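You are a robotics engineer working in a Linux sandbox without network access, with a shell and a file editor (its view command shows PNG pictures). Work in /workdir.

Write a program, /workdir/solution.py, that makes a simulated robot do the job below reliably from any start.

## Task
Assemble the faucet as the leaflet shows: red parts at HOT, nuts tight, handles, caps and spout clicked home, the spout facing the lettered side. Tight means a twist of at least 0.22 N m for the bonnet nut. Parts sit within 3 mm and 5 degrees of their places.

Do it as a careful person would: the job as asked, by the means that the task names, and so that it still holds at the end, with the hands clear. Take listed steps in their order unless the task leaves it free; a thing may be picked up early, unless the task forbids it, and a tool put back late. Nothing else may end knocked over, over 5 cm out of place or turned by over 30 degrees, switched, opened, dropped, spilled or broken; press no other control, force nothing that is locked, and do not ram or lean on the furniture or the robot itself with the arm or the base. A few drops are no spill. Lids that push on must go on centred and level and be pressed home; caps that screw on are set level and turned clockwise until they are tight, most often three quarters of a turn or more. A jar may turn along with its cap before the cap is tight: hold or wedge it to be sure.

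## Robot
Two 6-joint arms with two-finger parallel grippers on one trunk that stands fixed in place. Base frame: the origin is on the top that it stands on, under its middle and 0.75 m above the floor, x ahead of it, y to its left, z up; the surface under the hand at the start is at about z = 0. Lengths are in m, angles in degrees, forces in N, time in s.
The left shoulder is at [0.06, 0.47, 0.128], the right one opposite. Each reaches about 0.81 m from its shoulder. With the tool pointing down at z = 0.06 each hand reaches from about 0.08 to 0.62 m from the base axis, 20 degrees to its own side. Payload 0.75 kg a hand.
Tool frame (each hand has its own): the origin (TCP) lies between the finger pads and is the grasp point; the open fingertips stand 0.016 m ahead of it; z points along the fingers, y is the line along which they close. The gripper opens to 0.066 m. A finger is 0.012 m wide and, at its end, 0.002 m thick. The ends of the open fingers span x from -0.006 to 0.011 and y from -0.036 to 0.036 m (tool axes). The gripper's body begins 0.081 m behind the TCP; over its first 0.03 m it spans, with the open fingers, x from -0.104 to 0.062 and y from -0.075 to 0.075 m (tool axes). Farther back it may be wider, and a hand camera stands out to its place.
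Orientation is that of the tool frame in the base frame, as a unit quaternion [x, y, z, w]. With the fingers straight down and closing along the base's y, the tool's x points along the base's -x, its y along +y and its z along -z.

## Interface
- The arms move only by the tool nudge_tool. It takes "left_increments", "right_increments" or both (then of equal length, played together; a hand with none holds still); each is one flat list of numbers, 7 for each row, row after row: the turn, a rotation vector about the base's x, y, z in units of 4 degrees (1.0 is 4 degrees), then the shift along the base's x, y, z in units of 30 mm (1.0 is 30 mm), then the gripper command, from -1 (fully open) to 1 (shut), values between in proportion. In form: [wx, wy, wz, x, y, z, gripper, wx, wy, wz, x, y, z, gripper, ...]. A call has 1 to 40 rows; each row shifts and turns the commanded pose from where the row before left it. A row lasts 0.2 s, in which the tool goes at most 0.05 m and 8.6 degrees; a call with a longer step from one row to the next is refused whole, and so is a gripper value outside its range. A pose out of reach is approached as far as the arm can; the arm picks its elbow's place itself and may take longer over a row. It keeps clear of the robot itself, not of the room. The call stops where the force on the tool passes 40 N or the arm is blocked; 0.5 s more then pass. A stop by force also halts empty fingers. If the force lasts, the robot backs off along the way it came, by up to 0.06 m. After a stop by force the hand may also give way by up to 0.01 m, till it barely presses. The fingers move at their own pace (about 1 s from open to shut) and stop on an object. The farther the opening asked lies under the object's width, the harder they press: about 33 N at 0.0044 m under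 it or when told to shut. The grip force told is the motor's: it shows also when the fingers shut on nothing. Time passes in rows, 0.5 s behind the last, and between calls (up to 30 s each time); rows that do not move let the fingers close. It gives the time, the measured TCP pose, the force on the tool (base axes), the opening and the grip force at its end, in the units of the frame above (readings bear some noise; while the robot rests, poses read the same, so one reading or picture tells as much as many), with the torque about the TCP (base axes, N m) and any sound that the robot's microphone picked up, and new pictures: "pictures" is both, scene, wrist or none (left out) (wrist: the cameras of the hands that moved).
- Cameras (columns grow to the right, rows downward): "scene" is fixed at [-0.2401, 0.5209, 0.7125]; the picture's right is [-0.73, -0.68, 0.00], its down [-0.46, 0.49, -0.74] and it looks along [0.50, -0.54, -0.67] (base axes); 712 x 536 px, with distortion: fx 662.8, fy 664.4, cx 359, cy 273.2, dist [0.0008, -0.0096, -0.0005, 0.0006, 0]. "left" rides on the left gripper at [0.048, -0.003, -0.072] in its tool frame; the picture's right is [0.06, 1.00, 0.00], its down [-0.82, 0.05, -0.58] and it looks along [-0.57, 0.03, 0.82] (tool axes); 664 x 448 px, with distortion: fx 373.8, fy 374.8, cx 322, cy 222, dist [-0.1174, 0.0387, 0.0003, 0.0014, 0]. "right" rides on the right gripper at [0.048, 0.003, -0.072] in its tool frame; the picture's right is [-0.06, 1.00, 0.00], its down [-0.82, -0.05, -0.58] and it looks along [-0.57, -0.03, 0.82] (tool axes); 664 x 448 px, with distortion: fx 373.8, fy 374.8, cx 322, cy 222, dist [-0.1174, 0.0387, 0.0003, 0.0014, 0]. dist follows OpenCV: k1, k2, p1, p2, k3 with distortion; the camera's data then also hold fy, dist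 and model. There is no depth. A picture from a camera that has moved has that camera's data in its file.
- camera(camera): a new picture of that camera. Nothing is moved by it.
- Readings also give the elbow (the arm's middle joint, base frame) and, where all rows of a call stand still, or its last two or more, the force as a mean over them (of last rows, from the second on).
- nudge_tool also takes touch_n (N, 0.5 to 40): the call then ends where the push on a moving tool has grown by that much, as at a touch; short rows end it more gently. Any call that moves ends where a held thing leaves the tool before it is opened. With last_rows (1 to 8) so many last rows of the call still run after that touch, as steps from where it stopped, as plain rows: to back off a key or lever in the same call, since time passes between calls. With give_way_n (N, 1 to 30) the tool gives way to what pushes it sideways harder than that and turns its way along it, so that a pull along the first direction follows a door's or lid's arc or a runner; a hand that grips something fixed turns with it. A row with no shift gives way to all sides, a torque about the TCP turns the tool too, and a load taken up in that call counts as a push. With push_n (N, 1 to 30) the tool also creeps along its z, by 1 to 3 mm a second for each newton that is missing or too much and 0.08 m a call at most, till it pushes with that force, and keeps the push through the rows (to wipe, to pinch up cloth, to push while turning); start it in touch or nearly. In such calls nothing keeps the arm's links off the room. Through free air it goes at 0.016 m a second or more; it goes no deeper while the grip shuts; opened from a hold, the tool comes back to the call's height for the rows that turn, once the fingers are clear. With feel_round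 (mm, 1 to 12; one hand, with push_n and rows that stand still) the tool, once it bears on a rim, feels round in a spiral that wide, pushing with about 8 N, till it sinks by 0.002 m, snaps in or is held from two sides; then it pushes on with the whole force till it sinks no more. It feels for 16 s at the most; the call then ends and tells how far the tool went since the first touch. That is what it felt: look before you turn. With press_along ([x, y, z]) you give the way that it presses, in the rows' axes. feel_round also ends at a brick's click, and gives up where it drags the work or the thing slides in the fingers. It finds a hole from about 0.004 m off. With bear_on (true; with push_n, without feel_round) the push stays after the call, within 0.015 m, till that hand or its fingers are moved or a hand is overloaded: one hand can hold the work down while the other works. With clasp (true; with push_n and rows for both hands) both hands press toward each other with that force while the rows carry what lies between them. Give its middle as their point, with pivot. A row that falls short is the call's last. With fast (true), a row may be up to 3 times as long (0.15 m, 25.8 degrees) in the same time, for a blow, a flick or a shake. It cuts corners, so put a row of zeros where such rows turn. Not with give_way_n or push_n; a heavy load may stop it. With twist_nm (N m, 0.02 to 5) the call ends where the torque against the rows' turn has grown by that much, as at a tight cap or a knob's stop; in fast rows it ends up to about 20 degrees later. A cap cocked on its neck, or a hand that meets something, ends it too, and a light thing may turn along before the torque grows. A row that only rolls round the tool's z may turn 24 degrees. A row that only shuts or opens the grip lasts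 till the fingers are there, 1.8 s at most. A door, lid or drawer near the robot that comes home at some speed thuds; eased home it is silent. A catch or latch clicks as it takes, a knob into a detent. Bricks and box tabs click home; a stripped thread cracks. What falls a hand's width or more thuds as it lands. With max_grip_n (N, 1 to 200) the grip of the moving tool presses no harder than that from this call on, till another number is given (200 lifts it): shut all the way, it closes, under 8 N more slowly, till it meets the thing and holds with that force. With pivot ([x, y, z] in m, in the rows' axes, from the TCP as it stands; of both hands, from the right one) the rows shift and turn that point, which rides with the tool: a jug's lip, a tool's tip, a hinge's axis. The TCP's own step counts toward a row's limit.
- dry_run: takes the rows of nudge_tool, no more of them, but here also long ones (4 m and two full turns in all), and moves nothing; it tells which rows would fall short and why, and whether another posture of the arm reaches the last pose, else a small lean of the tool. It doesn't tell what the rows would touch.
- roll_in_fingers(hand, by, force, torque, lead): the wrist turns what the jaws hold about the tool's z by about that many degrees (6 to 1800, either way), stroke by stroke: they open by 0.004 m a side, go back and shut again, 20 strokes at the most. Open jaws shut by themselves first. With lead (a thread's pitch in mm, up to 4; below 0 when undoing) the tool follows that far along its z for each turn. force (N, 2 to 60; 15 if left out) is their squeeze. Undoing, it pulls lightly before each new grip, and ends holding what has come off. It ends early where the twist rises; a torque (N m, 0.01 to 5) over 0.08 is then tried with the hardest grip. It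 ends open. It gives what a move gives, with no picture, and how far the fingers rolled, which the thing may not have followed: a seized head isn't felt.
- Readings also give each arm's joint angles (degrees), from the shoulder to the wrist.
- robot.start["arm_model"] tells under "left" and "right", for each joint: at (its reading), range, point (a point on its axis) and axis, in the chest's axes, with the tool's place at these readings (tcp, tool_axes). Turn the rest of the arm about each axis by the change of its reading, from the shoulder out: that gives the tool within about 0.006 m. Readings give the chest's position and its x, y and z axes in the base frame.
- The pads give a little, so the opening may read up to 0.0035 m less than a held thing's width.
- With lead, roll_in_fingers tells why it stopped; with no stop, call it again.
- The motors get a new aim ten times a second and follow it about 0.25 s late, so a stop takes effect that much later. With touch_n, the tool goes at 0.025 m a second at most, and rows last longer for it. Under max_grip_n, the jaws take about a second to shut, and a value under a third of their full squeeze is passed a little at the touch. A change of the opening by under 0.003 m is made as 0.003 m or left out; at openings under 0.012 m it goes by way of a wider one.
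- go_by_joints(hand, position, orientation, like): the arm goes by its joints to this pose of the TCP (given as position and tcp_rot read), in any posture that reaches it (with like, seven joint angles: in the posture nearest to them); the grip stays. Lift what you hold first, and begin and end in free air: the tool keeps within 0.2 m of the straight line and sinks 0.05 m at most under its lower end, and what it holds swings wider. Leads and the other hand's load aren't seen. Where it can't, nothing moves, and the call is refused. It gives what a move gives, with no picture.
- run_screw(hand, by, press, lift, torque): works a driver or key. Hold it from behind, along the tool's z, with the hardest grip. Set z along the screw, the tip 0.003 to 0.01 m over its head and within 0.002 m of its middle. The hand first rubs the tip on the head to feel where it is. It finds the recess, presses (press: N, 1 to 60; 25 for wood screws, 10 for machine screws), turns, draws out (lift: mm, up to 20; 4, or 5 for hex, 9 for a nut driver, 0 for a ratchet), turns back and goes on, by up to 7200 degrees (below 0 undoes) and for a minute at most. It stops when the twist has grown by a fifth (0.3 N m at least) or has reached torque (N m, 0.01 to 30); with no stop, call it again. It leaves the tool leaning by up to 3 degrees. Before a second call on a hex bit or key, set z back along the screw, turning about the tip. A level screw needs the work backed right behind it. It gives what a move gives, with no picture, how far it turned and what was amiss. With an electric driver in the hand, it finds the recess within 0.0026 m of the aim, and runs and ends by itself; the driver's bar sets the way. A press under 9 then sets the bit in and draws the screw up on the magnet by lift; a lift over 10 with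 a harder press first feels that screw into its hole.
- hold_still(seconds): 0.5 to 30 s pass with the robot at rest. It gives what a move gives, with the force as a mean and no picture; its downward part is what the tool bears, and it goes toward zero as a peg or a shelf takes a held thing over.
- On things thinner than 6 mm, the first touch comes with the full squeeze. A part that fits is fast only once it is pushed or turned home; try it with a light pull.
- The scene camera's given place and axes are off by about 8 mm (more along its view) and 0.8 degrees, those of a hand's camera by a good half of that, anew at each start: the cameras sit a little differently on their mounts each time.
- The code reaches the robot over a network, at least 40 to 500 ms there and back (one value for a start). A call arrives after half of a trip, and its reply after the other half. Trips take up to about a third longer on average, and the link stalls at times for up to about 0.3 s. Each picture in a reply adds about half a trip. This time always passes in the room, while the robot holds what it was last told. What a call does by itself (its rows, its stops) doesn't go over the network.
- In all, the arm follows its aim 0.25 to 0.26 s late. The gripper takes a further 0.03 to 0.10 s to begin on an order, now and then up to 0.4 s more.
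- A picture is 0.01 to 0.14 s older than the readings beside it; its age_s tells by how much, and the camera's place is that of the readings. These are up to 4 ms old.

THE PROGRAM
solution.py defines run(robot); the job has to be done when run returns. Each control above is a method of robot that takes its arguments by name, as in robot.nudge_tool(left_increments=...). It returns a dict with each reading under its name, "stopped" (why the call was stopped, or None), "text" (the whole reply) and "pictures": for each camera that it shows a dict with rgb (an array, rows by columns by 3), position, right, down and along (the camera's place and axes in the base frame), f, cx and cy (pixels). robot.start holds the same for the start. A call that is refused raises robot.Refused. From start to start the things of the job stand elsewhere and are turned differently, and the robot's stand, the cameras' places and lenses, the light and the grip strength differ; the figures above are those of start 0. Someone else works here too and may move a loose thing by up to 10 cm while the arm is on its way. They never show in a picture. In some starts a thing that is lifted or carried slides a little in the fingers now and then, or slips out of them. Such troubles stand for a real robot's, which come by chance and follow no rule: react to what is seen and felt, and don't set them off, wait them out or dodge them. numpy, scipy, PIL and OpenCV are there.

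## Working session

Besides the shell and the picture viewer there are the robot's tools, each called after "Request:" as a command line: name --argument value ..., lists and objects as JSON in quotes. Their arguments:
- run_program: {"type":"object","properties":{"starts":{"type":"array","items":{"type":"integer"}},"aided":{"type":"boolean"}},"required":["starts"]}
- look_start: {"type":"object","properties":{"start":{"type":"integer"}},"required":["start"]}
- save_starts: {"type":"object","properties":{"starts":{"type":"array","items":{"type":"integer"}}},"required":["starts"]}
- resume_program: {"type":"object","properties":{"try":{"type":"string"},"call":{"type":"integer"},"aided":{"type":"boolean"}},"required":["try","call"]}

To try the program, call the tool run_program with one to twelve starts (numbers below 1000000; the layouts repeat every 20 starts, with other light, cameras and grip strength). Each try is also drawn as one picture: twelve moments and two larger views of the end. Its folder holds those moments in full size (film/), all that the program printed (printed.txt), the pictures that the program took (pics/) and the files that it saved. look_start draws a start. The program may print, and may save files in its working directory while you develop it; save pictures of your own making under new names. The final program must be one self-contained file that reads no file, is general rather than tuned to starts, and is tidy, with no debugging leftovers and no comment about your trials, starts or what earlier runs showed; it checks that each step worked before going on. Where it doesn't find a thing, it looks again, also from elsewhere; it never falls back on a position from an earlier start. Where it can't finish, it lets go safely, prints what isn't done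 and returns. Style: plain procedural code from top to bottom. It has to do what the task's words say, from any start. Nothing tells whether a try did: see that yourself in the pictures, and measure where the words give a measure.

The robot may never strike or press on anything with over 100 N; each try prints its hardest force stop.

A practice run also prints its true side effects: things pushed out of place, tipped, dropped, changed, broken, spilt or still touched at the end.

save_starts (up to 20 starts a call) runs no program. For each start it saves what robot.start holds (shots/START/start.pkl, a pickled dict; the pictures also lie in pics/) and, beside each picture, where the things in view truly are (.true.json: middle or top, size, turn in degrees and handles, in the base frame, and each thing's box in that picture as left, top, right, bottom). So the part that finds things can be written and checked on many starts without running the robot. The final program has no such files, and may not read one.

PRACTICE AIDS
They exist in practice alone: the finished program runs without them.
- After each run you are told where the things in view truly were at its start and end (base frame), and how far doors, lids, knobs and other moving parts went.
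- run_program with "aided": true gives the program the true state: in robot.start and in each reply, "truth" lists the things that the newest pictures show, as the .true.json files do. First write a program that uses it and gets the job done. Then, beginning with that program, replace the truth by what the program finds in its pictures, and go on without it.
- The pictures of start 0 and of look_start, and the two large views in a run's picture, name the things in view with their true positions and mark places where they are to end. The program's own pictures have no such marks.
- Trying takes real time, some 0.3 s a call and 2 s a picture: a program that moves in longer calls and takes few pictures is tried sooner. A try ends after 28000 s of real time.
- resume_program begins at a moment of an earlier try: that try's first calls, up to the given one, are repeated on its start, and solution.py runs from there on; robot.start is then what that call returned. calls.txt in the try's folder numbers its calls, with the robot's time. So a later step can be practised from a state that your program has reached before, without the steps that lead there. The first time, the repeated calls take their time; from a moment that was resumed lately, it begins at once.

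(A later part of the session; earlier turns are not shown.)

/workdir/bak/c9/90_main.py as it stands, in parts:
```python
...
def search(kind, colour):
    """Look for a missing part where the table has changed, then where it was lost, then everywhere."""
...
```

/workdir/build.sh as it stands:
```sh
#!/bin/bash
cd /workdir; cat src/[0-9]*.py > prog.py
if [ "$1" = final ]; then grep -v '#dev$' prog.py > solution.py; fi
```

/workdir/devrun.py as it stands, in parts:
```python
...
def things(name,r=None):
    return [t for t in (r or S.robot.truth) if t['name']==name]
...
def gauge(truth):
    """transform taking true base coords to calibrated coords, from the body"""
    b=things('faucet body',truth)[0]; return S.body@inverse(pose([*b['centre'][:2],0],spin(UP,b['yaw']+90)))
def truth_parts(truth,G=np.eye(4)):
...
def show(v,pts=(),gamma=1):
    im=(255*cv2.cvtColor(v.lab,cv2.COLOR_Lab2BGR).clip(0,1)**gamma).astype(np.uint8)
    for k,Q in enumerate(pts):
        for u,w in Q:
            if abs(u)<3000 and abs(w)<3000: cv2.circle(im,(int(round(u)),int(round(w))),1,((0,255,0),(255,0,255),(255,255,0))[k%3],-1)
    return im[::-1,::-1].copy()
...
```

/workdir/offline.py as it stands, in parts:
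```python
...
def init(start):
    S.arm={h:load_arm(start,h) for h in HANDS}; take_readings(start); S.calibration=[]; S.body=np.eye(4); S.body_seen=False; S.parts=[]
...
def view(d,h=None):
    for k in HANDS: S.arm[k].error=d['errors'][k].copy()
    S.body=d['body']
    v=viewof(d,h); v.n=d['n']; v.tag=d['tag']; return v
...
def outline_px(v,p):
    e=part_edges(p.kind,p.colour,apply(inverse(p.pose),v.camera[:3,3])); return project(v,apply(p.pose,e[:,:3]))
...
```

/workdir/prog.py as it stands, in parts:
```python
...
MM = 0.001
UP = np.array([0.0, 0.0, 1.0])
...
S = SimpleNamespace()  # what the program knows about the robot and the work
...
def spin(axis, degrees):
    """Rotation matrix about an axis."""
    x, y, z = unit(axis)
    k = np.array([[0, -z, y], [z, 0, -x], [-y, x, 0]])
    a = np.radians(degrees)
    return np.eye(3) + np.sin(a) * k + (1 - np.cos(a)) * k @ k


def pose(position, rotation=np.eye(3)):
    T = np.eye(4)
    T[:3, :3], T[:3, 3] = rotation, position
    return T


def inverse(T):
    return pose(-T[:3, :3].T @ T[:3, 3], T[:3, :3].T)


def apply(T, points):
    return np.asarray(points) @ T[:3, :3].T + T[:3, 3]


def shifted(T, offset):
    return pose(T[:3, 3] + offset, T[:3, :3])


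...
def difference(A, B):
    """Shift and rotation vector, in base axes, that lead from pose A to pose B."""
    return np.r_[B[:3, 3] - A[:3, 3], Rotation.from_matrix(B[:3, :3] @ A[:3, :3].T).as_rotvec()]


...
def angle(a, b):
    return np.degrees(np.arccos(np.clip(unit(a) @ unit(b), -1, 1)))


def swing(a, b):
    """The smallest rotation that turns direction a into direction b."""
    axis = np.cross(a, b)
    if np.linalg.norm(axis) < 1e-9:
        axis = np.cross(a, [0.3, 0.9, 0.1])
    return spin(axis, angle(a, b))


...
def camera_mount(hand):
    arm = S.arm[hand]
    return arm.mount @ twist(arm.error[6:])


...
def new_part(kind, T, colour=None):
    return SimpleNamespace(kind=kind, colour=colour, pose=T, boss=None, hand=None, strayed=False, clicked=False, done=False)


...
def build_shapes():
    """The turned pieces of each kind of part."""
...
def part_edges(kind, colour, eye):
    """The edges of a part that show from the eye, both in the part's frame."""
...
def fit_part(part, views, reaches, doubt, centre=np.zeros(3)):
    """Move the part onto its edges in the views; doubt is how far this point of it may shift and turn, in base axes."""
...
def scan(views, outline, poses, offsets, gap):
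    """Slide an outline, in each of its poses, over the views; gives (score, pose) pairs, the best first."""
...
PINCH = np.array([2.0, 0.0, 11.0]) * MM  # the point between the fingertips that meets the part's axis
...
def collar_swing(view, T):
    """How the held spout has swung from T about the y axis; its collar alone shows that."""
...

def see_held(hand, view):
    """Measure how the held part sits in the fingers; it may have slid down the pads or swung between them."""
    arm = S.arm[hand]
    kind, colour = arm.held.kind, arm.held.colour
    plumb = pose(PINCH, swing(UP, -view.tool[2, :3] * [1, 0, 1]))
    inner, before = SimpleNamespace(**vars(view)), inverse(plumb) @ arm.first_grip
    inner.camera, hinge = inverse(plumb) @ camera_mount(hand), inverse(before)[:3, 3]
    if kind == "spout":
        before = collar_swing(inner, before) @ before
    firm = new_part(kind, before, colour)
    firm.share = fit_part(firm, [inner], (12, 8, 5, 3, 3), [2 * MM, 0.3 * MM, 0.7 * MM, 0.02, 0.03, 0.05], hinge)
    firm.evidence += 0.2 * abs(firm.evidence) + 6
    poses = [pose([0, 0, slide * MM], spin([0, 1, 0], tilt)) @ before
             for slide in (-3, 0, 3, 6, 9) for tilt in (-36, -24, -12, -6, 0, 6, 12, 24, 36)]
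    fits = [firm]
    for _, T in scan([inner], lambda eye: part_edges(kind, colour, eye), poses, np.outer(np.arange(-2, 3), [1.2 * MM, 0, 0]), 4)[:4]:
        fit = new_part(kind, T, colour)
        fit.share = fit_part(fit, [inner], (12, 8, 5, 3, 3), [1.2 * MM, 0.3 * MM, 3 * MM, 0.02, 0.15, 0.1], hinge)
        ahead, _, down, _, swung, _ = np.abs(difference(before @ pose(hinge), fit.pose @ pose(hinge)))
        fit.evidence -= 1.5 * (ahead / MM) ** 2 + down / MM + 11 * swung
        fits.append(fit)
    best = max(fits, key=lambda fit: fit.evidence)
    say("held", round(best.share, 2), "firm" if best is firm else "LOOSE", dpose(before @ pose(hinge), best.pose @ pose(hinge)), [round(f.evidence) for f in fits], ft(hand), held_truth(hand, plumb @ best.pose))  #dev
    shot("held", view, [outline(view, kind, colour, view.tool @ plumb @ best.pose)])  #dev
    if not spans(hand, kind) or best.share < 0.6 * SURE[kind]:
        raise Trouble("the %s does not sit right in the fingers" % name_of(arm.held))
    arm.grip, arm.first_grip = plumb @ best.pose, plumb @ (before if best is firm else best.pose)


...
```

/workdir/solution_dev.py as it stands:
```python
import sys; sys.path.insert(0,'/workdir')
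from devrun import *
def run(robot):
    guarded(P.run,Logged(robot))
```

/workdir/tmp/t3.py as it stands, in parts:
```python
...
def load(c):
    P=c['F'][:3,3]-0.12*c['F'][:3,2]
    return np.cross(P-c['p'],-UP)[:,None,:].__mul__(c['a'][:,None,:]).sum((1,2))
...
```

```bash
cd /workdir && cat > tmp/t.py <<'E'
import sys; sys.path.insert(0,'/workdir/tmp')
from nutdata import *
def helds(runs):
    for run in runs:
        ld=lambda n:pickle.load(open(f'runs/{run}/rec/{n:04d}.pkl','rb'))
        if not os.path.exists(f'runs/{run}/rec/0000.pkl'): continue
        init(ld(0)); S.scenery=[]; S.shapes=build_shapes(); kind=None; k=0
        for l in open(f'runs/{run}/dev.txt'):
            m=re.search(r'PLAN (?:red |blue )?(\w+)',l)
            if m: kind=m[1]
            m=re.match(r'\[(\d+) t\d+\] held ([\d.]+) (\w+).*TRUTH d\[([^]]*)\] tilt (\d+) vs (\d+)',l)
            if m and kind=='spout' and int(m[5])<40 and os.path.exists(f'runs/{run}/rec/{int(m[1]):04d}.pkl'):
                d=ld(int(m[1])); v=view(d); T=d['truth']
                if not T or not things('faucet body',T): continue
                c=[q for q in truth_parts(T,gauge(T)) if q.kind=='spout']
                if c: yield run,int(m[1]),v,c[0],np.array(m[4].split(),float),float(m[2])
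if __name__=='__main__':
    for run,n,v,q,d,sh in helds(['034_start21','043_start227','043_start212']):
        print(run,n,d,sh,q.truth, hasattr(q,'pose'))
E
python3 - < tmp/t.py | cut -c1-420; sed -n '/^def truth_parts/,/^def /p;/^def centre_of/,/^def /p' devrun.py; grep -n "rec/" devrun.py dev.py solution_dev.py | head; ls runs/034_start21/
```

```text
def truth_parts(truth,G=np.eye(4)):
    out=[]
    for t in truth:
        if t['name'] in KIND and 'size' in t:
            k,c=KIND[t['name']]; c0=np.array(t['centre'])
            if k=='spout':
                R=spin(UP,t['yaw']-90); T=pose(c0-R@[0.0465,0,0.095],R)
            else:
                R=spin(UP,t['yaw'])@spin([0,1,0],t['tilt']); T=pose(c0-R[:,2]*t['size'][2]/2,R)
            p=new_part(k,G@T,c); p.truth=t; p.centre=apply(G,c0); out.append(p)
    return out
def truth_leaflet(truth):
def centre_of(kind,T): return apply(T,[0.0465,0,0.095]) if kind=='spout' else apply(T,STACKS[kind][-1][2]/2*MM*UP)
def held_truth(hand,G):
devrun.py:23:            pickle.dump(dict(base,pictures=r['pictures'],**extra),open(f'rec/{s.n:04d}.pkl','wb'))
dev.py:14:            pickle.dump(dict(d,pictures=r['pictures']),open(f'rec/{len(s.log):04d}.pkl','wb'))
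calls.txt
ck_step11x.pkl
ck_tr1203.pkl
ck_tr786.pkl
ck_tr814.pkl
ck_tr832.pkl
dev.txt
film
film.png
log.pkl
pics
printed.txt
rec
shots
solution.pyTraceback (most recent call last):
  File "<stdin>", line 18, in <module>
  File "<stdin>", line 7, in helds
  File "/workdir/offline.py", line 8, in init
    S.arm={h:load_arm(start,h) for h in HANDS}; take_readings(start); S.calibration=[]; S.body=np.eye(4); S.body_seen=False; S.parts=[]
             ~~~~~~~~^^^^^^^^^
  File "/workdir/prog.py", line 120, in load_arm
    picture = start["pictures"][hand]
              ~~~~~~~~~~~~~~~~~^^^^^^
KeyError: 'left'
```

```bash
cd /workdir && ls runs/043_start227/*.pkl; grep -n "^\[81[0-9]\|^\[83[0-9]" runs/034_start21/dev.txt | cut -c1-200; cat > tmp/t.py <<'E'
import sys; sys.path.insert(0,'/workdir/tmp')
from nutdata import *
ld=lambda run,n:pickle.load(open(f'runs/{run}/rec/{n:04d}.pkl','rb'))
def collar(eye):
    edges = part_edges("spout", None, eye)
    return edges[edges[:, 2] < 0.0315]
ims=[]
for run,ck,ns in (('043_start227','ck_tr844',(838,841,848,933)),('034_start21','ck_tr814',(813,))):
    init(ld('043_start227',0)); S.shapes=build_shapes()
    st=pickle.load(open(f'runs/{run}/{ck}.pkl','rb'))['state']; vars(S).update(st); S.shapes=build_shapes()
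    hand=[h for h in HANDS if S.arm[h].held is not None][0]; arm=S.arm[hand]
    for n in ns:
        v=view(ld(run,n))
        plumb = pose(PINCH, swing(UP, -v.tool[2, :3] * [1, 0, 1]))
        inner, before = SimpleNamespace(**vars(v)), inverse(plumb) @ arm.first_grip
        inner.camera = inverse(plumb) @ camera_mount(hand)
        tilts=range(-30,31,2); slides=range(0,36,3)
        M=np.array([[scan([inner],collar,[pose([0,0,0],spin([0,1,0],t))@before@pose(-s*MM*UP)],np.outer([-1.5,0,1.5],[0,MM,0]),2)[0][0] for t in tilts] for s in slides])
        print(run,n,inverse(before)[:3,3]*1e3); print(np.array(tilts)); 
        for s,r in zip(slides,M): print('%2d'%s,' '.join('%2d'%(x*100) for x in r))
        i,j=np.unravel_index(M.argmax(),M.shape); T=pose([0,0,0],spin([0,1,0],tilts[j]))@before@pose(-slides[i]*MM*UP)
        ims.append(show(v,[outline_px(inner,new_part('spout',T))]))
cv2.imwrite('tmp/a.png',np.vstack([np.hstack(ims[:3]),np.hstack(ims[3:]+[0*ims[0]])]))
E
python3 - < tmp/t.py
```

```text
runs/043_start227/ck_found.pkl
runs/043_start227/ck_step1.pkl
runs/043_start227/ck_step10.pkl
runs/043_start227/ck_step11.pkl
runs/043_start227/ck_step12.pkl
runs/043_start227/ck_step2.pkl
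runs/043_start227/ck_step3.pkl
runs/043_start227/ck_step4.pkl
runs/043_start227/ck_step5.pkl
runs/043_start227/ck_step6.pkl
runs/043_start227/ck_step7.pkl
runs/043_start227/ck_step8.pkl
runs/043_start227/ck_step9.pkl
runs/043_start227/ck_tr1100.pkl
runs/043_start227/ck_tr1240.pkl
runs/043_start227/ck_tr1390.pkl
runs/043_start227/ck_tr405.pkl
runs/043_start227/ck_tr844.pkl
runs/043_start227/log.pkl
16:[810 t1476] DROPPED at [ 460. -303.  137.]
17:[812 t1479] not dropped
18:[813 t1479] held 0.24 firm [-0.78  0.24  0.28  0.05  0.25 -0.37] [-4, -9, -27, -13, -7] F[-0.4 -0.9 -0.2] M[0.02 0.03 0.01] w16.1 g27.8 TRUTH d[ -3.8   0.6 -29.4] tilt 3 vs 4
19:[814 t1488]    >> nudge_tool stopped in row 34 (right hand): the held thing left the tool; the commanded pose is now th None
20:[814 t1488] TROUBLE the spout slipped out of the fingers check_grip < check_grip < send < play < travel < hover
21:[816 t1490] changes [[444.0, -396.0, 18.0], [444.0, -400.0, 18.0], [444.0, -404.0, 18.0], [444.0, -408.0, 18.0], [444.0, -392.0, 18.0], [444.0, -388.0, 18.0], [444.0, -384.0, 18.0], [444.0, -380.0,
25:[832 t1533] refit spout 0.29 0.26 [-1.22  0.06 -0.03  0.84  0.53  3.82] tilt 90 TRUTH d[  5.3   4.4 -18.8] tilt 104
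26:[832 t1533] TROUBLE the spout is not where it was refit < approach < fetch < mount < attempt
27:[834 t1540] changes [[444.0, -396.0, 18.0], [444.0, -400.0, 18.0], [444.0, -404.0, 18.0], [444.0, -408.0, 18.0], [444.0, -392.0, 18.0], [444.0, -388.0, 18.0], [444.0, -384.0, 18.0], [444.0, -380.0,
043_start227 838 [ 0.  -0.7 66.6]
[-30 -28 -26 -24 -22 -20 -18 -16 -14 -12 -10  -8  -6  -4  -2   0   2   4   6   8  10  12  14  16  18  20  22  24  26  28  30]
 0  5  5  7  3  4  6  8  7  8  8  8  7  8  6  6  6  5  4  4  4  6  9 11 19 19 18 16 12  7  8  8
 3  7  6  5  6  4  4  6 11 11 10 13 15 12 11  8  9 11 11 14 21 22 18 14 13 10 10  7  7  6  7  6
 6  6  6  8  4  6  7 10 13 12 11 13 11 10 12 13 21 22 27 26 23 16 15  8  5  3  2  0  3  3  0  0
 9  9  7  6 10  8 11 11 10 11 12 12 15 18 22 36 32 24 19 14  8  4  7  3  4  0  0  0  0  0  0  0
12  8  8 10 12 10 11 13 15 15 16 24 30 33 33 25 14 14  7  3  4  4  0  0  0  0  0  0  0  0  0  0
15  9 11 14 13 11 15 16 17 25 32 35 27 18 11 10  9  3  3  0  0  0  0  0  0  0  0  0  0  0  0  0
18 11 15 15 12 13 16 17 23 32 25 20  9  9  9  7  0  0  0  0  0  0  0  0  0  0  0  0  0  0  0  0
21 15 15 14 13 12 20 27 32 16 11 12  7  9  0  0  0  0  0  0  0  0  0  0  0  0  0  0  0  0  0  0
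24 15 13 14 14 22 36 24 20 12  7  5  0  0  0  0  0  0  0  0  0  0  0  0  0  0  0  0  0  0  0  0
27 12 15 12 26 35 24 13 15  6  3  0  0  0  0  0  0  0  0  0  0  0  0  0  0  0  0  0  0  0  0  0
30 15 14 22 32 24  9 12  4  0  1  0  0  0  0  0  0  0  0  0  0  0  0  0  0  0  0  0  0  0  0  0
33 16 19 22 23 12 12  2  1  1  0  0  0  0  0  0  0  0  0  0  0  0  0  0  0  0  0  0  0  0  0  0
043_start227 841 [ 0.  -0.7 66.6]
[-30 -28 -26 -24 -22 -20 -18 -16 -14 -12 -10  -8  -6  -4  -2   0   2   4   6   8  10  12  14  16  18  20  22  24  26  28  30]
 0 14 13 15 17 18 16 14 17 17 17 17 20 22 22 25 26 24 22 16 14 16 15 15 12 12 10 11  9  6  4  2
 3 17 16 17 17 17 17 15 17 18 22 24 22 23 18 17 10 10 11 14 18 15 17 15 14  7  6 10 11  6  7  5
 6 18 19 15 13 15 17 17 23 23 18 23 17  8 10 14 26 21 19 24 24 17 10  7  5  5  3  3  0  0  0  0
 9 17 13 18 16 21 21 21 20 22 17 10  7 17 20 24 26 22 18 12  7  4  0  0  0  0  0  0  0  0  0  0
12 15 17 19 24 22 23 21 21 14 14 22 32 33 33 15 12  8  5  1  0  0  0  0  0  0  0  0  0  0  0  0
15 18 20 24 27 20 21 18 13 20 25 34 29 16 11  5  4  0  0  0  0  0  0  0  0  0  0  0  0  0  0  0
18 20 26 29 21 20 15 17 25 32 31 18  9  2  1  1  0  0  0  0  0  0  0  0  0  0  0  0  0  0  0  0
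21 30 30 24 20 17 19 29 38 22  9  5  2  0  0  0  0  0  0  0  0  0  0  0  0  0  0  0  0  0  0  0
24 26 26 25 18 21 42 31 20  6  3  1  1  0  0  0  0  0  0  0  0  0  0  0  0  0  0  0  0  0  0  0
27 24 21 17 23 43 26 15  7  2  1  0  0  0  0  0  0  0  0  0  0  0  0  0  0  0  0  0  0  0  0  0
30 22 17 20 36 27 14  6  1  1  3  0  0  0  0  0  0  0  0  0  0  0  0  0  0  0  0  0  0  0  0  0
33 20 21 25 28 20  6  1  0  1  0  0  0  0  0  0  0  0  0  0  0  0  0  0  0  0  0  0  0  0  0  0
043_start227 848 [ 0.  -0.7 66.6]
[-30 -28 -26 -24 -22 -20 -18 -16 -14 -12 -10  -8  -6  -4  -2   0   2   4   6   8  10  12  14  16  18  20  22  24  26  28  30]
 0  5  9  8 10 13 12  9  7 14  9 11 10 13 10 10 12 14 11 13 13 16 13 14 17 20 19 16 13 17 16  9
 3 10  9 16 12 10  8 10  8 11 12 16 13 14 12 11 13 16 14 23 24 19 28 25 20 29 24 17 12  8  9  9
 6 12 12  8  9  9  9 10 16 13 13 15 10 19 20 21 25 39 36 27 20 25 12 10  5  6  2  2  1  0  1  0
 9  9 12  8  9 12 13 14 14 15 14 15 20 24 34 32 30 23 15 11  9  2  2  1  0  0  0  0  0  0  0  0
12 10 10 10 12 13 12 18 17 15 20 32 34 33 27 19 13  7  3  3  0  0  0  0  0  0  0  0  0  0  0  0
15 10 12 14 14 13 20 20 25 25 31 37 32 14 13  6  3  0  0  0  0  0  0  0  0  0  0  0  0  0  0  0
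18 16 13 14 13 17 19 26 33 36 25 17 14  4  2  2  0  0  0  0  0  0  0  0  0  0  0  0  0  0  0  0
21 14 15 18 14 20 26 35 36 23 12  5  4  4  1  0  0  0  0  0  0  0  0  0  0  0  0  0  0  0  0  0
24 16 15 15 19 24 32 30 18  9  7  5  3  0  0  0  0  0  0  0  0  0  0  0  0  0  0  0  0  0  0  0
27 17 20 21 26 37 25 18 12  8  4  1  0  0  0  0  0  0  0  0  0  0  0  0  0  0  0  0  0  0  0  0
30 20 20 25 32 26 21 10  6  4  0  0  0  0  0  0  0  0  0  0  0  0  0  0  0  0  0  0  0  0  0  0
33 25 24 27 30 23 12  7  3  0  0  0  0  0  0  0  0  0  0  0  0  0  0  0  0  0  0  0  0  0  0  0
043_start227 933 [ 0.  -0.7 66.6]
[-30 -28 -26 -24 -22 -20 -18 -16 -14 -12 -10  -8  -6  -4  -2   0   2   4   6   8  10  12  14  16  18  20  22  24  26  28  30]
 0  7  9 11 11 12  8  9 12 12 17 18 13 15 15 23 23 24 23 17 20 19 17 16 19 18 15 16 13 16 17 16
 3  7  8 10 10 12 10 11 17 17 21 18 25 26 25 30 31 29 27 24 25 22 20 18 14 12  4  7  7  4  4  3
 6 10 12 11 12 13 13 17 19 24 35 32 31 34 32 28 23 19 13  9  7  5  5  5  6  1  1  0  0  0  0  0
 9 13 13 13 15 15 18 21 35 36 33 33 27 23 20 15  8  3  3  4  1  3  2  1  0  0  0  0  0  0  0  0
12 12 16 13 20 19 25 30 36 32 28 21 18 10  7  6  4  1  1  1  1  0  0  0  0  0  0  0  0  0  0  0
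15 16 17 23 25 27 37 32 28 27 13 11  5  4  2  2  2  1  0  0  0  0  0  0  0  0  0  0  0  0  0  0
18 17 25 32 41 36 34 29 18 13  5  6  4  5  4  1  0  0  0  0  0  0  0  0  0  0  0  0  0  0  0  0
21 19 29 46 56 34 22 13 11  7  5  6  8  2  0  0  0  0  0  0  0  0  0  0  0  0  0  0  0  0  0  0
24 28 43 57 37 24 15 11  8  6  5  4  1  0  0  0  0  0  0  0  0  0  0  0  0  0  0  0  0  0  0  0
27 36 45 38 26 17 10  7  7  6  3  0  0  0  0  0  0  0  0  0  0  0  0  0  0  0  0  0  0  0  0  0
30 38 34 22 15 13  9  9  6  3  0  0  0  0  0  0  0  0  0  0  0  0  0  0  0  0  0  0  0  0  0  0
33 37 24 18 12 11  8  5  1  1  0  0  0  0  0  0  0  0  0  0  0  0  0  0  0  0  0  0  0  0  0  0Traceback (most recent call last):
  File "<stdin>", line 11, in <module>
IndexError: list index out of range
```

View /workdir/tmp/a.png

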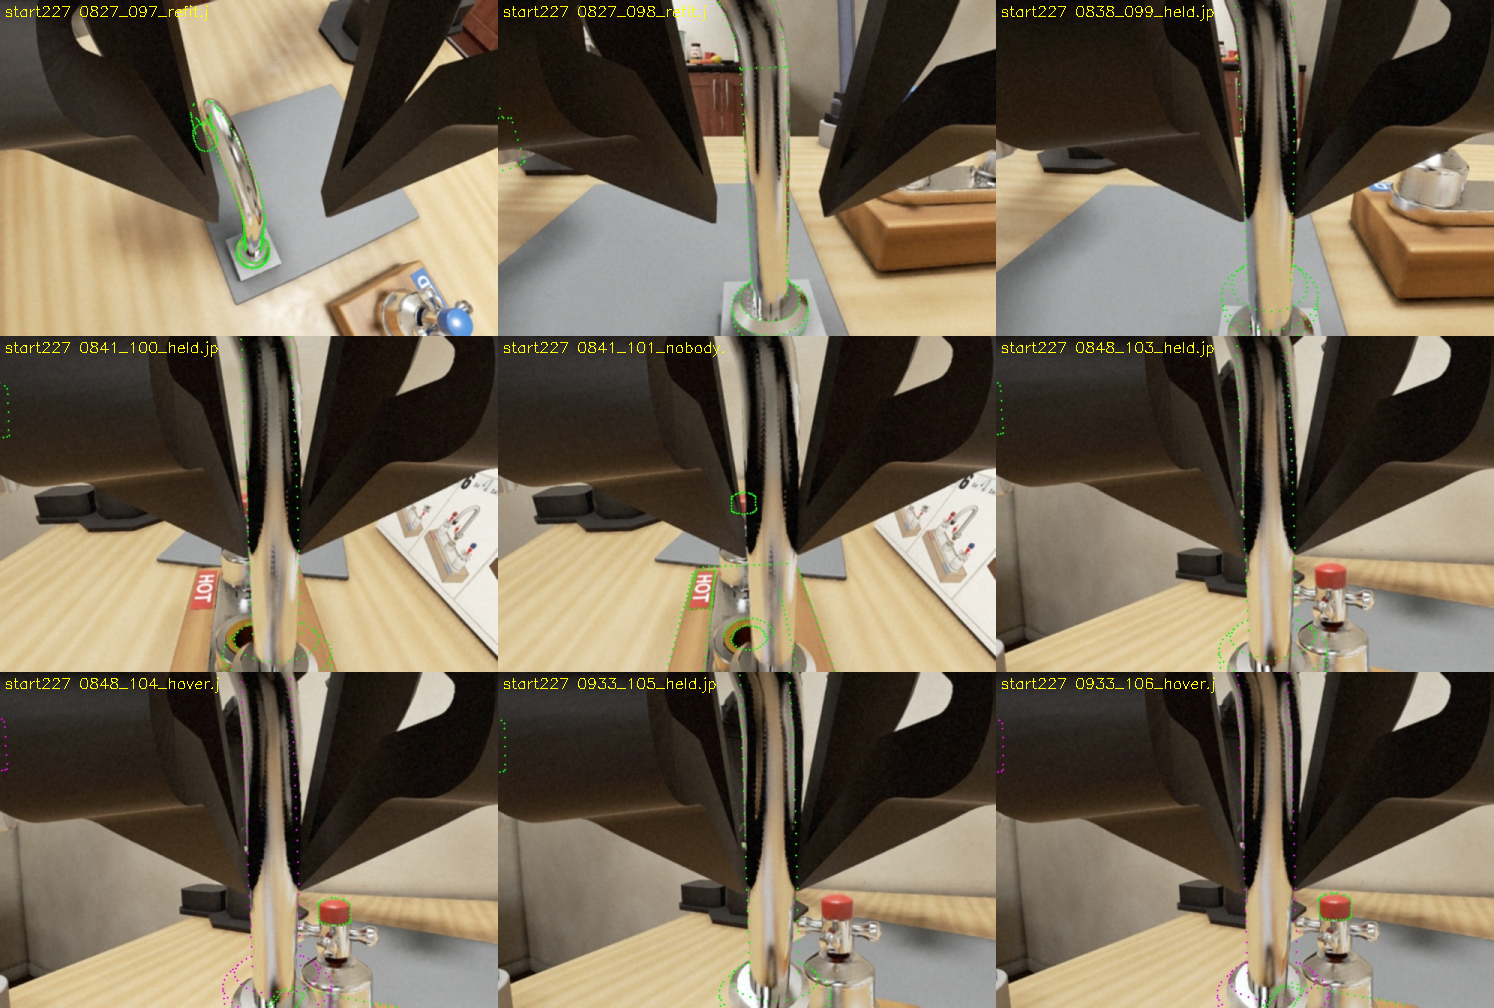

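```bash
cd /workdir && cat > tmp/t.py <<'E'
import sys; sys.path.insert(0,'/workdir/tmp')
from nutdata import *
def helds(runs):
    for run in runs:
        ld=lambda n:pickle.load(open(f'runs/{run}/rec/{n:04d}.pkl','rb'))
        if not os.path.exists(f'runs/{run}/rec/0000.pkl'): continue
        init(ld(0)); S.scenery=[]; S.shapes=build_shapes(); kind=None; k=0
        for l in open(f'runs/{run}/dev.txt'):
            m=re.search(r'PLAN (?:red |blue )?(\w+)',l)
            if m: kind=m[1]; k=0
            m=re.match(r'\[(\d+) t\d+\] held ([\d.]+) (\w+).*TRUTH d\[([^]]*)\] tilt (\d+) vs (\d+)',l)
            if m and kind=='spout' and int(m[5])<8 and os.path.exists(f'runs/{run}/rec/{int(m[1]):04d}.pkl') and k<2:
                k+=1
                d=ld(int(m[1])); v=view(d); T=d['truth']
                if not T or not things('faucet body',T): continue
                c=[q for q in truth_parts(T,gauge(T)) if q.kind=='spout']
                if c: yield run,int(m[1]),v,c[0],np.array(m[4].split(),float),float(m[2])
def collar(eye):
    edges = part_edges("spout", None, eye)
    return edges[edges[:, 2] < 0.0315]
runs=[r for r in sorted(os.listdir('runs')) if r[:3] in('043','040')]
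for run,n,v,q,d,sh in helds(runs):
    t0=time.time()
    p=new_part('spout',shifted(q.pose,-d*MM)); c=apply(v.tool,PINCH); h=apply(inverse(p.pose),c)
    p.pose=p.pose@pose(h*[1,1,0])
    s=fit_part(p,[v],(12,8,5,3,3),[2*MM,2*MM,1*MM,.05,.05,.05],h*[0,0,1])
    plumb = pose(PINCH, swing(UP, -v.tool[2, :3] * [1, 0, 1]))
    inner, before = SimpleNamespace(**vars(v)), inverse(v.tool@plumb) @ p.pose
    inner.camera = inverse(plumb) @ camera_mount(v.hand)
    tilts=range(-30,31,2); slides=range(0,36,4)
    M=np.array([[scan([inner],collar,[pose([0,0,0],spin([0,1,0],t))@before@pose(-s*MM*UP)],np.outer([-1.5,0,1.5],[0,MM,0]),2)[0][0] for t in tilts] for s in slides])
    print(run,n,d,sh,round(s,2),(h*1e3).round(),'%2d |'%(M[0,13:18].max()*100),' '.join('%2d'%(x*100) for x in M.max(1)),round(time.time()-t0,1),flush=True)
E
timeout 500 python3 - < tmp/t.py
```

```text
043_start212 767 [-0.7 -0.1  0.3] 0.66 0.66 [-1. -0. 68.] 59 | 59 34 38 31 26 28 28 30 30 1.3
043_start212 770 [ 1.1 -0.3  1.3] 0.7 0.68 [-0.  1. 67.] 52 | 52 39 30 26 20 19 20 24 25 1.2
043_start213 1360 [-0.1 -0.1 -1.3] 0.63 0.37 [  2.  -0. 125.] 57 | 57 49 52 54 54 54 54 50 44 1.2
043_start213 1363 [-0.5  0.6 -0.2] 0.7 0.69 [ -0.  -1. 125.] 69 | 69 66 60 55 51 55 55 52 52 1.2
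043_start214 754 [-3.2 -1.3 -0.5] 0.55 0.33 [  0.  -2. 127.] 51 | 51 53 62 61 57 59 57 54 51 1.1
043_start214 757 [ 1.1  0.4 -0.4] 0.56 0.59 [ -2.  -0. 125.] 69 | 69 68 62 50 49 54 55 55 55 1.1
043_start215 893 [-3.7 -0.8 -0.1] 0.56 0.28 [  2.  -2. 128.] 50 | 50 54 62 61 57 57 55 52 49 1.0
043_start215 896 [-0.   2.4 -0.5] 0.59 0.26 [  3.  -1. 131.] 61 | 61 58 48 48 49 51 51 52 50 1.0
043_start216 923 [-1.5 -0.  -0.6] 0.6 0.32 [  2.  -0. 125.] 46 | 46 49 52 49 48 48 46 46 45 0.9
043_start216 926 [ 1.5 -0.3  1.5] 0.64 0.61 [  0.  -1. 125.] 69 | 69 66 58 53 48 44 47 47 48 0.8
043_start217 864 [-0.5  1.6  2.7] 0.73 0.63 [-2.  1. 70.] 69 | 69 43 35 33 30 30 29 26 28 0.8
043_start217 867 [0.9 0.4 2.2] 0.78 0.77 [-0.  1. 67.] 63 | 63 49 35 30 32 32 33 31 27 1.0
043_start218 944 [-1.3  1.   0.4] 0.61 0.36 [  2.  -1. 126.] 47 | 47 46 48 49 49 48 47 46 45 1.0
043_start218 947 [ 0.6  1.4 -0.7] 0.61 0.37 [  3.  -1. 130.] 41 | 63 60 52 50 53 54 53 52 51 1.1
043_start219 811 [1.8 1.8 1.3] 0.69 0.65 [-1. -0. 67.] 61 | 61 38 31 27 26 29 28 29 29 1.1
043_start219 813 [-0.4  0.1  1.3] 0.65 0.6 [ 0.  1. 64.] 59 | 59 44 35 29 34 30 27 28 33 1.1
043_start221 895 [-2.7 -0.5  0.2] 0.66 0.34 [  1.  -1. 127.] 57 | 57 56 64 64 58 58 56 54 49 1.1
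043_start221 898 [-0.3  1.8  0.6] 0.64 0.61 [ -1.  -2. 126.] 72 | 72 71 60 48 49 56 57 55 56 1.1
043_start226 783 [-2.2  0.5  3.5] 0.72 0.21 [-1. -2. 67.] 29 | 40 36 32 29 28 27 27 26 30 1.1
043_start226 785 [-1.9 -0.5  0.4] 0.75 0.77 [ 1. -3. 65.] 64 | 64 46 35 33 34 34 33 32 34 1.0
043_start227 838 [ -0.8   2.4 -23.6] 0.26 0.28 [-1. -2. 69.]  7 | 15 27 32 38 36 35 34 27 29 1.0
043_start227 841 [  1.1  -3.3 -20.7] 0.4 0.42 [-0.  4. 68.] 17 | 24 24 30 34 34 38 35 35 27 1.1
043_start227 1305 [-0.8  1.  -1.2] 0.58 0.5 [-1.  0. 67.] 40 | 40 38 38 38 39 39 37 37 39 1.0
043_start227 1310 [-0.3  0.7 -1.4] 0.45 0.5 [ 0. -1. 66.] 43 | 43 47 50 43 42 39 37 35 36 1.1
043_start227 1461 [ 2.7 -0.6 -0.4] 0.66 0.38 [ 2.  2. 62.] 25 | 30 62 49 35 30 30 29 32 29 1.1
043_start227 1463 [-0.4 -4.2 -1.2] 0.56 0.4 [ 2.  6. 62.] 34 | 41 62 53 37 37 31 31 27 25 1.1
043_start231 835 [ 2.2  0.2 -1.4] 0.61 0.4 [  3.   0. 125.] 54 | 54 52 55 53 50 52 52 50 47 1.1
043_start231 838 [ 0.3  0.4 -0.9] 0.6 0.59 [  1.   1. 123.] 69 | 69 65 58 51 43 48 51 51 52 1.2
```

```bash
cd /workdir && cat > tmp/t2.py <<'E'
import sys; sys.path.insert(0,'/workdir/tmp')
from nutdata import *
ld=lambda run,n:pickle.load(open(f'runs/{run}/rec/{n:04d}.pkl','rb'))
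def collar(eye):
    edges = part_edges("spout", None, eye)
    return edges[edges[:, 2] < 0.0315]
ims=[]
for run,ck,ns in (('043_start227','ck_tr844',(838,841,848,933,1024,1104)),):
    init(ld('043_start227',0)); S.shapes=build_shapes()
    st=pickle.load(open(f'runs/{run}/{ck}.pkl','rb'))['state']; vars(S).update(st); S.shapes=build_shapes()
    hand=[h for h in HANDS if S.arm[h].held is not None][0]; arm=S.arm[hand]
    for n in ns:
        v=view(ld(run,n))
        plumb = pose(PINCH, swing(UP, -v.tool[2, :3] * [1, 0, 1]))
        inner, before = SimpleNamespace(**vars(v)), inverse(plumb) @ arm.first_grip
        inner.camera = inverse(plumb) @ camera_mount(hand)
        print(n); fits=[]
        for s in range(0,36,3):
            poses=[pose([0,0,0],spin([0,1,0],t))@before@pose(-s*MM*UP) for t in range(-30,31)]
            sc,T=scan([inner],collar,poses,np.outer([-1.5,0,1.5],[0,MM,0]),2)[0]
            f=new_part('spout',T); hinge=inverse(T)[:3,3]
            f.share=fit_part(f,[inner],(12,8,5,3,3),[2*MM,.3*MM,.7*MM,.02,.03,.05],hinge); fits.append(f)
            print('   ',s,'%2d'%(sc*100),round(f.share,2),round(f.evidence),'tilt',round(angle((v.tool@plumb@f.pose)[:3,2],UP)))
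        f=max(fits,key=lambda f:f.evidence)
        ims.append(show(v,[outline_px(inner,f)]))
cv2.imwrite('tmp/a.png',cv2.resize(np.vstack([np.hstack(ims[:3]),np.hstack(ims[3:])]),None,fx=.75,fy=.75))
E
python3 - < tmp/t2.py | paste - - - - - - - - - - - - - | sed 's/  */ /g'
```

```text
838	 0 20 0.26 -10 tilt 36	 3 24 0.32 -3 tilt 28	 6 29 0.43 7 tilt 24	 9 36 0.42 6 tilt 18	 12 36 0.35 0 tilt 15	 15 35 0.28 -6 tilt 8	 18 34 0.47 11 tilt 6	 21 32 0.62 27 tilt 4	 24 36 0.58 23 tilt 2	 27 35 0.5 15 tilt 3	 30 32 0.36 1 tilt 4	 33 27 0.5 14 tilt 6
841	 0 26 0.4 5 tilt 17	 3 24 0.18 -17 tilt 7	 6 26 0.29 -5 tilt 19	 9 26 0.38 3 tilt 18	 12 33 0.48 12 tilt 14	 15 34 0.41 6 tilt 9	 18 35 0.57 21 tilt 4	 21 38 0.68 30 tilt 1	 24 42 0.55 20 tilt 0	 27 43 0.38 3 tilt 3	 30 36 0.37 2 tilt 5	 33 28 0.51 14 tilt 6
848	 0 20 0.37 3 tilt 19	 3 29 0.47 12 tilt 19	 6 39 0.34 -1 tilt 3	 9 34 0.36 1 tilt 3	 12 35 0.3 -5 tilt 7	 15 37 0.26 -8 tilt 10	 18 36 0.44 9 tilt 13	 21 36 0.61 24 tilt 17	 24 32 0.58 21 tilt 19	 27 37 0.4 5 tilt 21	 30 32 0.35 0 tilt 23	 33 31 0.49 14 tilt 24
933	 0 26 0.24 -10 tilt 2	 3 31 0.29 -6 tilt 3	 6 35 0.29 -6 tilt 11	 9 36 0.23 -13 tilt 12	 12 36 0.34 -1 tilt 15	 15 38 0.29 -6 tilt 18	 18 41 0.44 10 tilt 21	 21 56 0.62 27 tilt 23	 24 57 0.7 35 tilt 25	 27 46 0.6 25 tilt 27	 30 38 0.59 23 tilt 29	 33 37 0.62 28 tilt 29
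1024	 0 24 0.28 -6 tilt 2	 3 30 0.39 4 tilt 6	 6 30 0.3 -5 tilt 6	 9 32 0.49 14 tilt 10	 12 35 0.42 7 tilt 14	 15 35 0.29 -6 tilt 19	 18 39 0.46 11 tilt 22	 21 53 0.64 27 tilt 24	 24 54 0.67 31 tilt 26	 27 51 0.6 24 tilt 28	 30 38 0.54 19 tilt 30	 33 35 0.59 23 tilt 31
1104	 0 26 0.31 -4 tilt 29	 3 27 0.32 -3 tilt 2	 6 29 0.25 -10 tilt 4	 9 30 0.34 -1 tilt 14	 12 33 0.38 3 tilt 14	 15 31 0.37 2 tilt 20	 18 33 0.21 -13 tilt 22	 21 46 0.57 22 tilt 24	 24 49 0.67 31 tilt 25	 27 46 0.51 15 tilt 27	 30 35 0.57 21 tilt 29	 33 35 0.56 21 tilt 30
```

View /workdir/tmp/a.png

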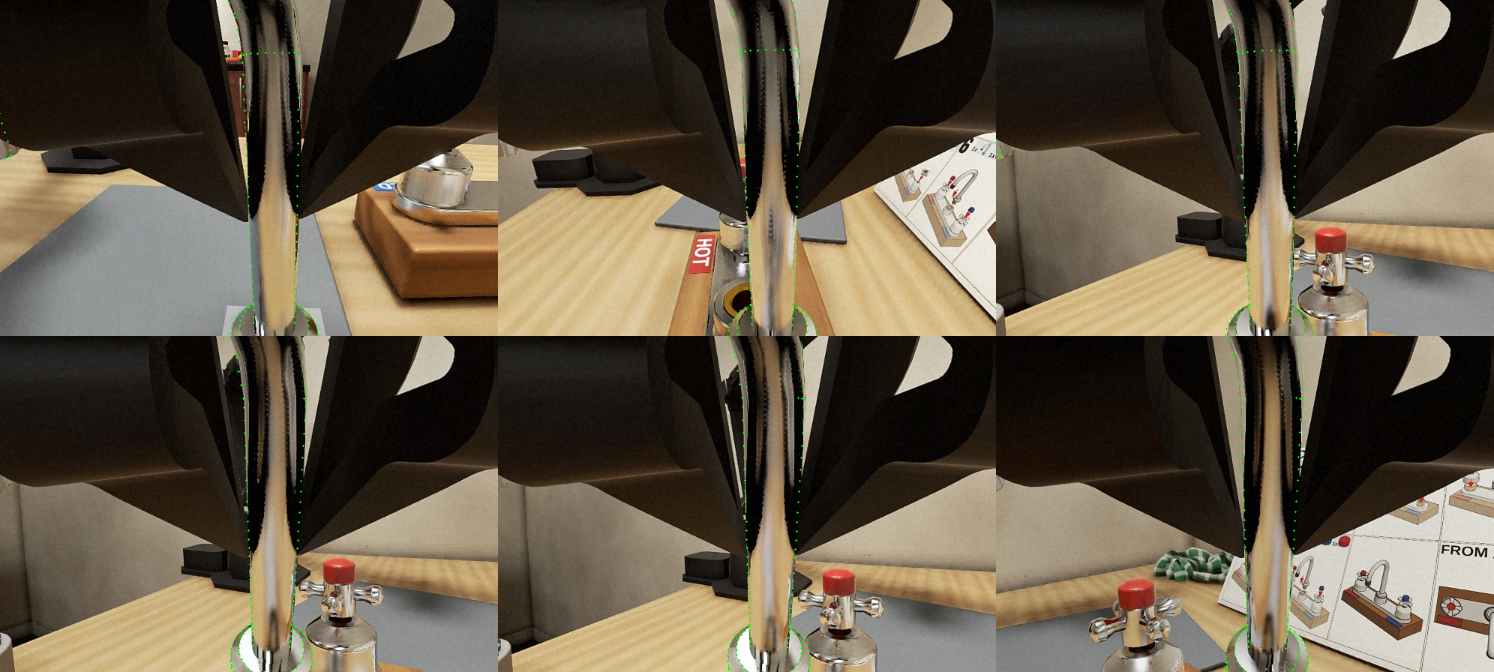

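```bash
cd /workdir && python3 - <<'E'
p='src/70_grasp.py'; s=open(p).read()
old=s[s.index('def see_held(hand, view):'):s.index('    firm.evidence += 0.2 * abs(firm.evidence) + 6')]
new='''def firm_fit(view, held, T):
    """The fit of a held part that sits about at T, with the pinch as the origin."""
    T = collar_swing(view, T) @ T if held.kind == "spout" else T
    fit = new_part(held.kind, T, held.colour)
    fit.start = T
    fit.share = fit_part(fit, [view], (12, 8, 5, 3, 3), [2 * MM, 0.3 * MM, 0.7 * MM, 0.02, 0.03, 0.05], inverse(T)[:3, 3])
    return fit


def see_held(hand, view):
    """Measure how the held part sits in the fingers; it may have slid down the pads or swung between them."""
    arm = S.arm[hand]
    kind, colour = arm.held.kind, arm.held.colour
    plumb = pose(PINCH, swing(UP, -view.tool[2, :3] * [1, 0, 1]))
    inner, before = SimpleNamespace(**vars(view)), inverse(plumb) @ arm.first_grip
    inner.camera = inverse(plumb) @ camera_mount(hand)
    firm = firm_fit(inner, arm.held, before)
    if kind == "spout" and firm.share < 0.5 and inverse(before)[2, 3] < 0.11:  # its stem can slide a long way
        slid = max((firm_fit(inner, arm.held, before @ pose(-slide * MM * UP)) for slide in range(9, 40, 3)), key=lambda fit: fit.evidence)
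        say("slid?", round(firm.share, 2), round(firm.evidence), round(slid.share, 2), round(slid.evidence), (inverse(slid.start)[:3, 3] - inverse(before)[:3, 3]).round(3))  #dev
        firm = slid if slid.share > 0.5 and slid.evidence > firm.evidence + 15 else firm
    before, hinge = firm.start, inverse(firm.start)[:3, 3]
'''
s=s.replace(old,new); open(p,'w').write(s)
E
./build.sh; cat > tmp/t2.py <<'E'
import sys; sys.path.insert(0,'/workdir/tmp')
from nutdata import *
import prog as P
P.say=lambda *a:print('     ',*a); P.shot=lambda *a:None; P.outline=lambda *a:None; P.ft=lambda h:''; P.held_truth=lambda *a:''; P.dpose=lambda a,b:(difference(a,b)*[1e3,1e3,1e3,57,57,57]).round(1)
ld=lambda run,n:pickle.load(open(f'runs/{run}/rec/{n:04d}.pkl','rb'))
init(ld('043_start227',0))
vars(S).update(pickle.load(open(f'runs/043_start227/ck_tr844.pkl','rb'))['state']); S.shapes=build_shapes()
for n in (838,841,848,933,1024,1104):
    v=view(ld('043_start227',n)); print(n); see_held(v.hand,v); print('   z',(apply(inverse(S.arm[v.hand].grip),PINCH)*1e3).round(1),'tilt',angle((v.tool@S.arm[v.hand].grip)[:3,2],UP))
exec(open('tmp/t.py').read().split('def collar')[0])
for run,n,v,q,d,sh in helds([r for r in sorted(os.listdir('runs')) if r[:3] in('043','040','039','038','042','041')]):
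    if sh>0.58: continue
    p=new_part('spout',shifted(q.pose,-d*MM)); c=apply(v.tool,PINCH); h=apply(inverse(p.pose),c)
    if h[2]>0.11: continue
    p.pose=p.pose@pose(h*[1,1,0]); arm=S.arm[v.hand]; arm.held=p; arm.first_grip=inverse(v.tool)@p.pose
    print(run,n,d,sh)
    try: see_held(v.hand,v)
    except Trouble as t: print(t)
E
timeout 550 python3 - < tmp/t2.py 2>&1 | cut -c1-170
```

```text
838
      slid? 0.3 -6 0.62 27 [-0.    0.    0.02]
      held 0.62 firm [-1.  -0.3  0.7  0.3 -0.6  1.6] [38, 23, 3, 22, -3]  
   z [ 0.2  0.4 88.2] tilt 3.734761991445604
841
      held 0.68 firm [ 0.9 -0.3  0.   0.2 -1.4 -0.4] [42, 24, 2, 31, 16]  
   z [ 0.3 -1.6 87.6] tilt 0.7728919003446846
848
      held 0.66 firm [ 1.  -0.2  0.1  0.2 -1.   0.1] [40, 16, 20, 11, 13]  
   z [ 0.2 -1.7 87.4] tilt 16.54324406027136
933
      held 0.62 firm [-0.8 -0.2  0.4 -0.  -0.2 -0.3] [39, 28, 33, 32, 25]  
   z [ 0.2 -0.1 88.3] tilt 22.96491879205836
1024
      held 0.64 firm [-0.3 -0.2  0.6 -0.1 -0.1 -0.6] [39, 28, 17, 32, 28]  
   z [ 0.2 -0.7 88.2] tilt 24.352691664344988
1104
      held 0.57 firm [-1.3 -0.4  0.5 -0.2  0.5 -1. ] [32, 26, 28, 29, 20]  
   z [ 0.4  0.3 88.6] tilt 23.567777999632366
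038_start120 812 [ 1.5 -0.7  1.6] 0.56
      held 0.53 firm [-0.5 -0.1 -0.1  0.   1.1  0. ] [27, 0, -7, 11, -18]  
038_start126 799 [0.3 1.2 0.7] 0.55
      held 0.54 firm [ 1.9  0.3 -0.  -0.1  0.7  0. ] [29, 11, 10, 15, 17]  
041_start204 86 [-1.5 -0.4  0.5] 0.56
      held 0.55 firm [ 0.8 -0.3 -0.1  1.3  0.6 -0. ] [30, 9, 14, 3, 13]  
041_start206 488 [ 0.6 -1.2  1.1] 0.57
      slid? 0.48 15 0.38 4 [-0.   -0.    0.01]
      held 0.48 firm [ 0.5  0.3 -0.7 -1.   1.1  0.2] [24, 0, -7, -3, 19]  
041_start208 645 [ 1.2  6.9 -0.3] 0.43
      slid? 0.48 8 0.53 14 [ 0.   -0.    0.01]
      held 0.48 firm [-0.   0.2  0.   0.  -0.4 -0. ] [16, -2, 2, 1, -4]  
041_start208 743 [ 1.5 10.7  0.2] 0.35
      slid? 0.29 -4 0.43 7 [ 0.   -0.    0.02]
      held 0.29 firm [ 1.   0.1 -0.   0.2 -0.6 -0. ] [3, -4, -2, -13, -14]  
043_start227 838 [ -0.8   2.4 -23.6] 0.26
      slid? 0.28 -8 0.62 27 [-0.    0.    0.02]
      held 0.62 firm [ 1.1 -0.3 -0.2  2.4  0.6  0.2] [39, -14, -2, 6, 10]  
043_start227 841 [  1.1  -3.3 -20.7] 0.4
      slid? 0.36 1 0.68 32 [0.   0.   0.02]
      held 0.68 firm [ 1.5 -0.3 -0.4  0.6 -0.4  0.7] [44, 20, 14, -9, 25]  
043_start227 1305 [-0.8  1.  -1.2] 0.58
      slid? 0.43 5 0.42 8 [-0.    0.    0.03]
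      held 0.43 firm [ 0.9  0.2 -0.   0.1 -0.2 -0. ] [13, 8, 12, 12, 6]  
043_start227 1310 [-0.3  0.7 -1.4] 0.45
      held 0.52 firm [ 0.4 -0.   0.   0.  -1.8  0. ] [20, 1, 6, -2, 7]  
043_start227 1463 [-0.4 -4.2 -1.2] 0.56
      held 0.71 LOOSE [ 1.5  0.1  2.5  0.8 -9.2 -0. ] [31, 31, 34, 24, 37]  
```

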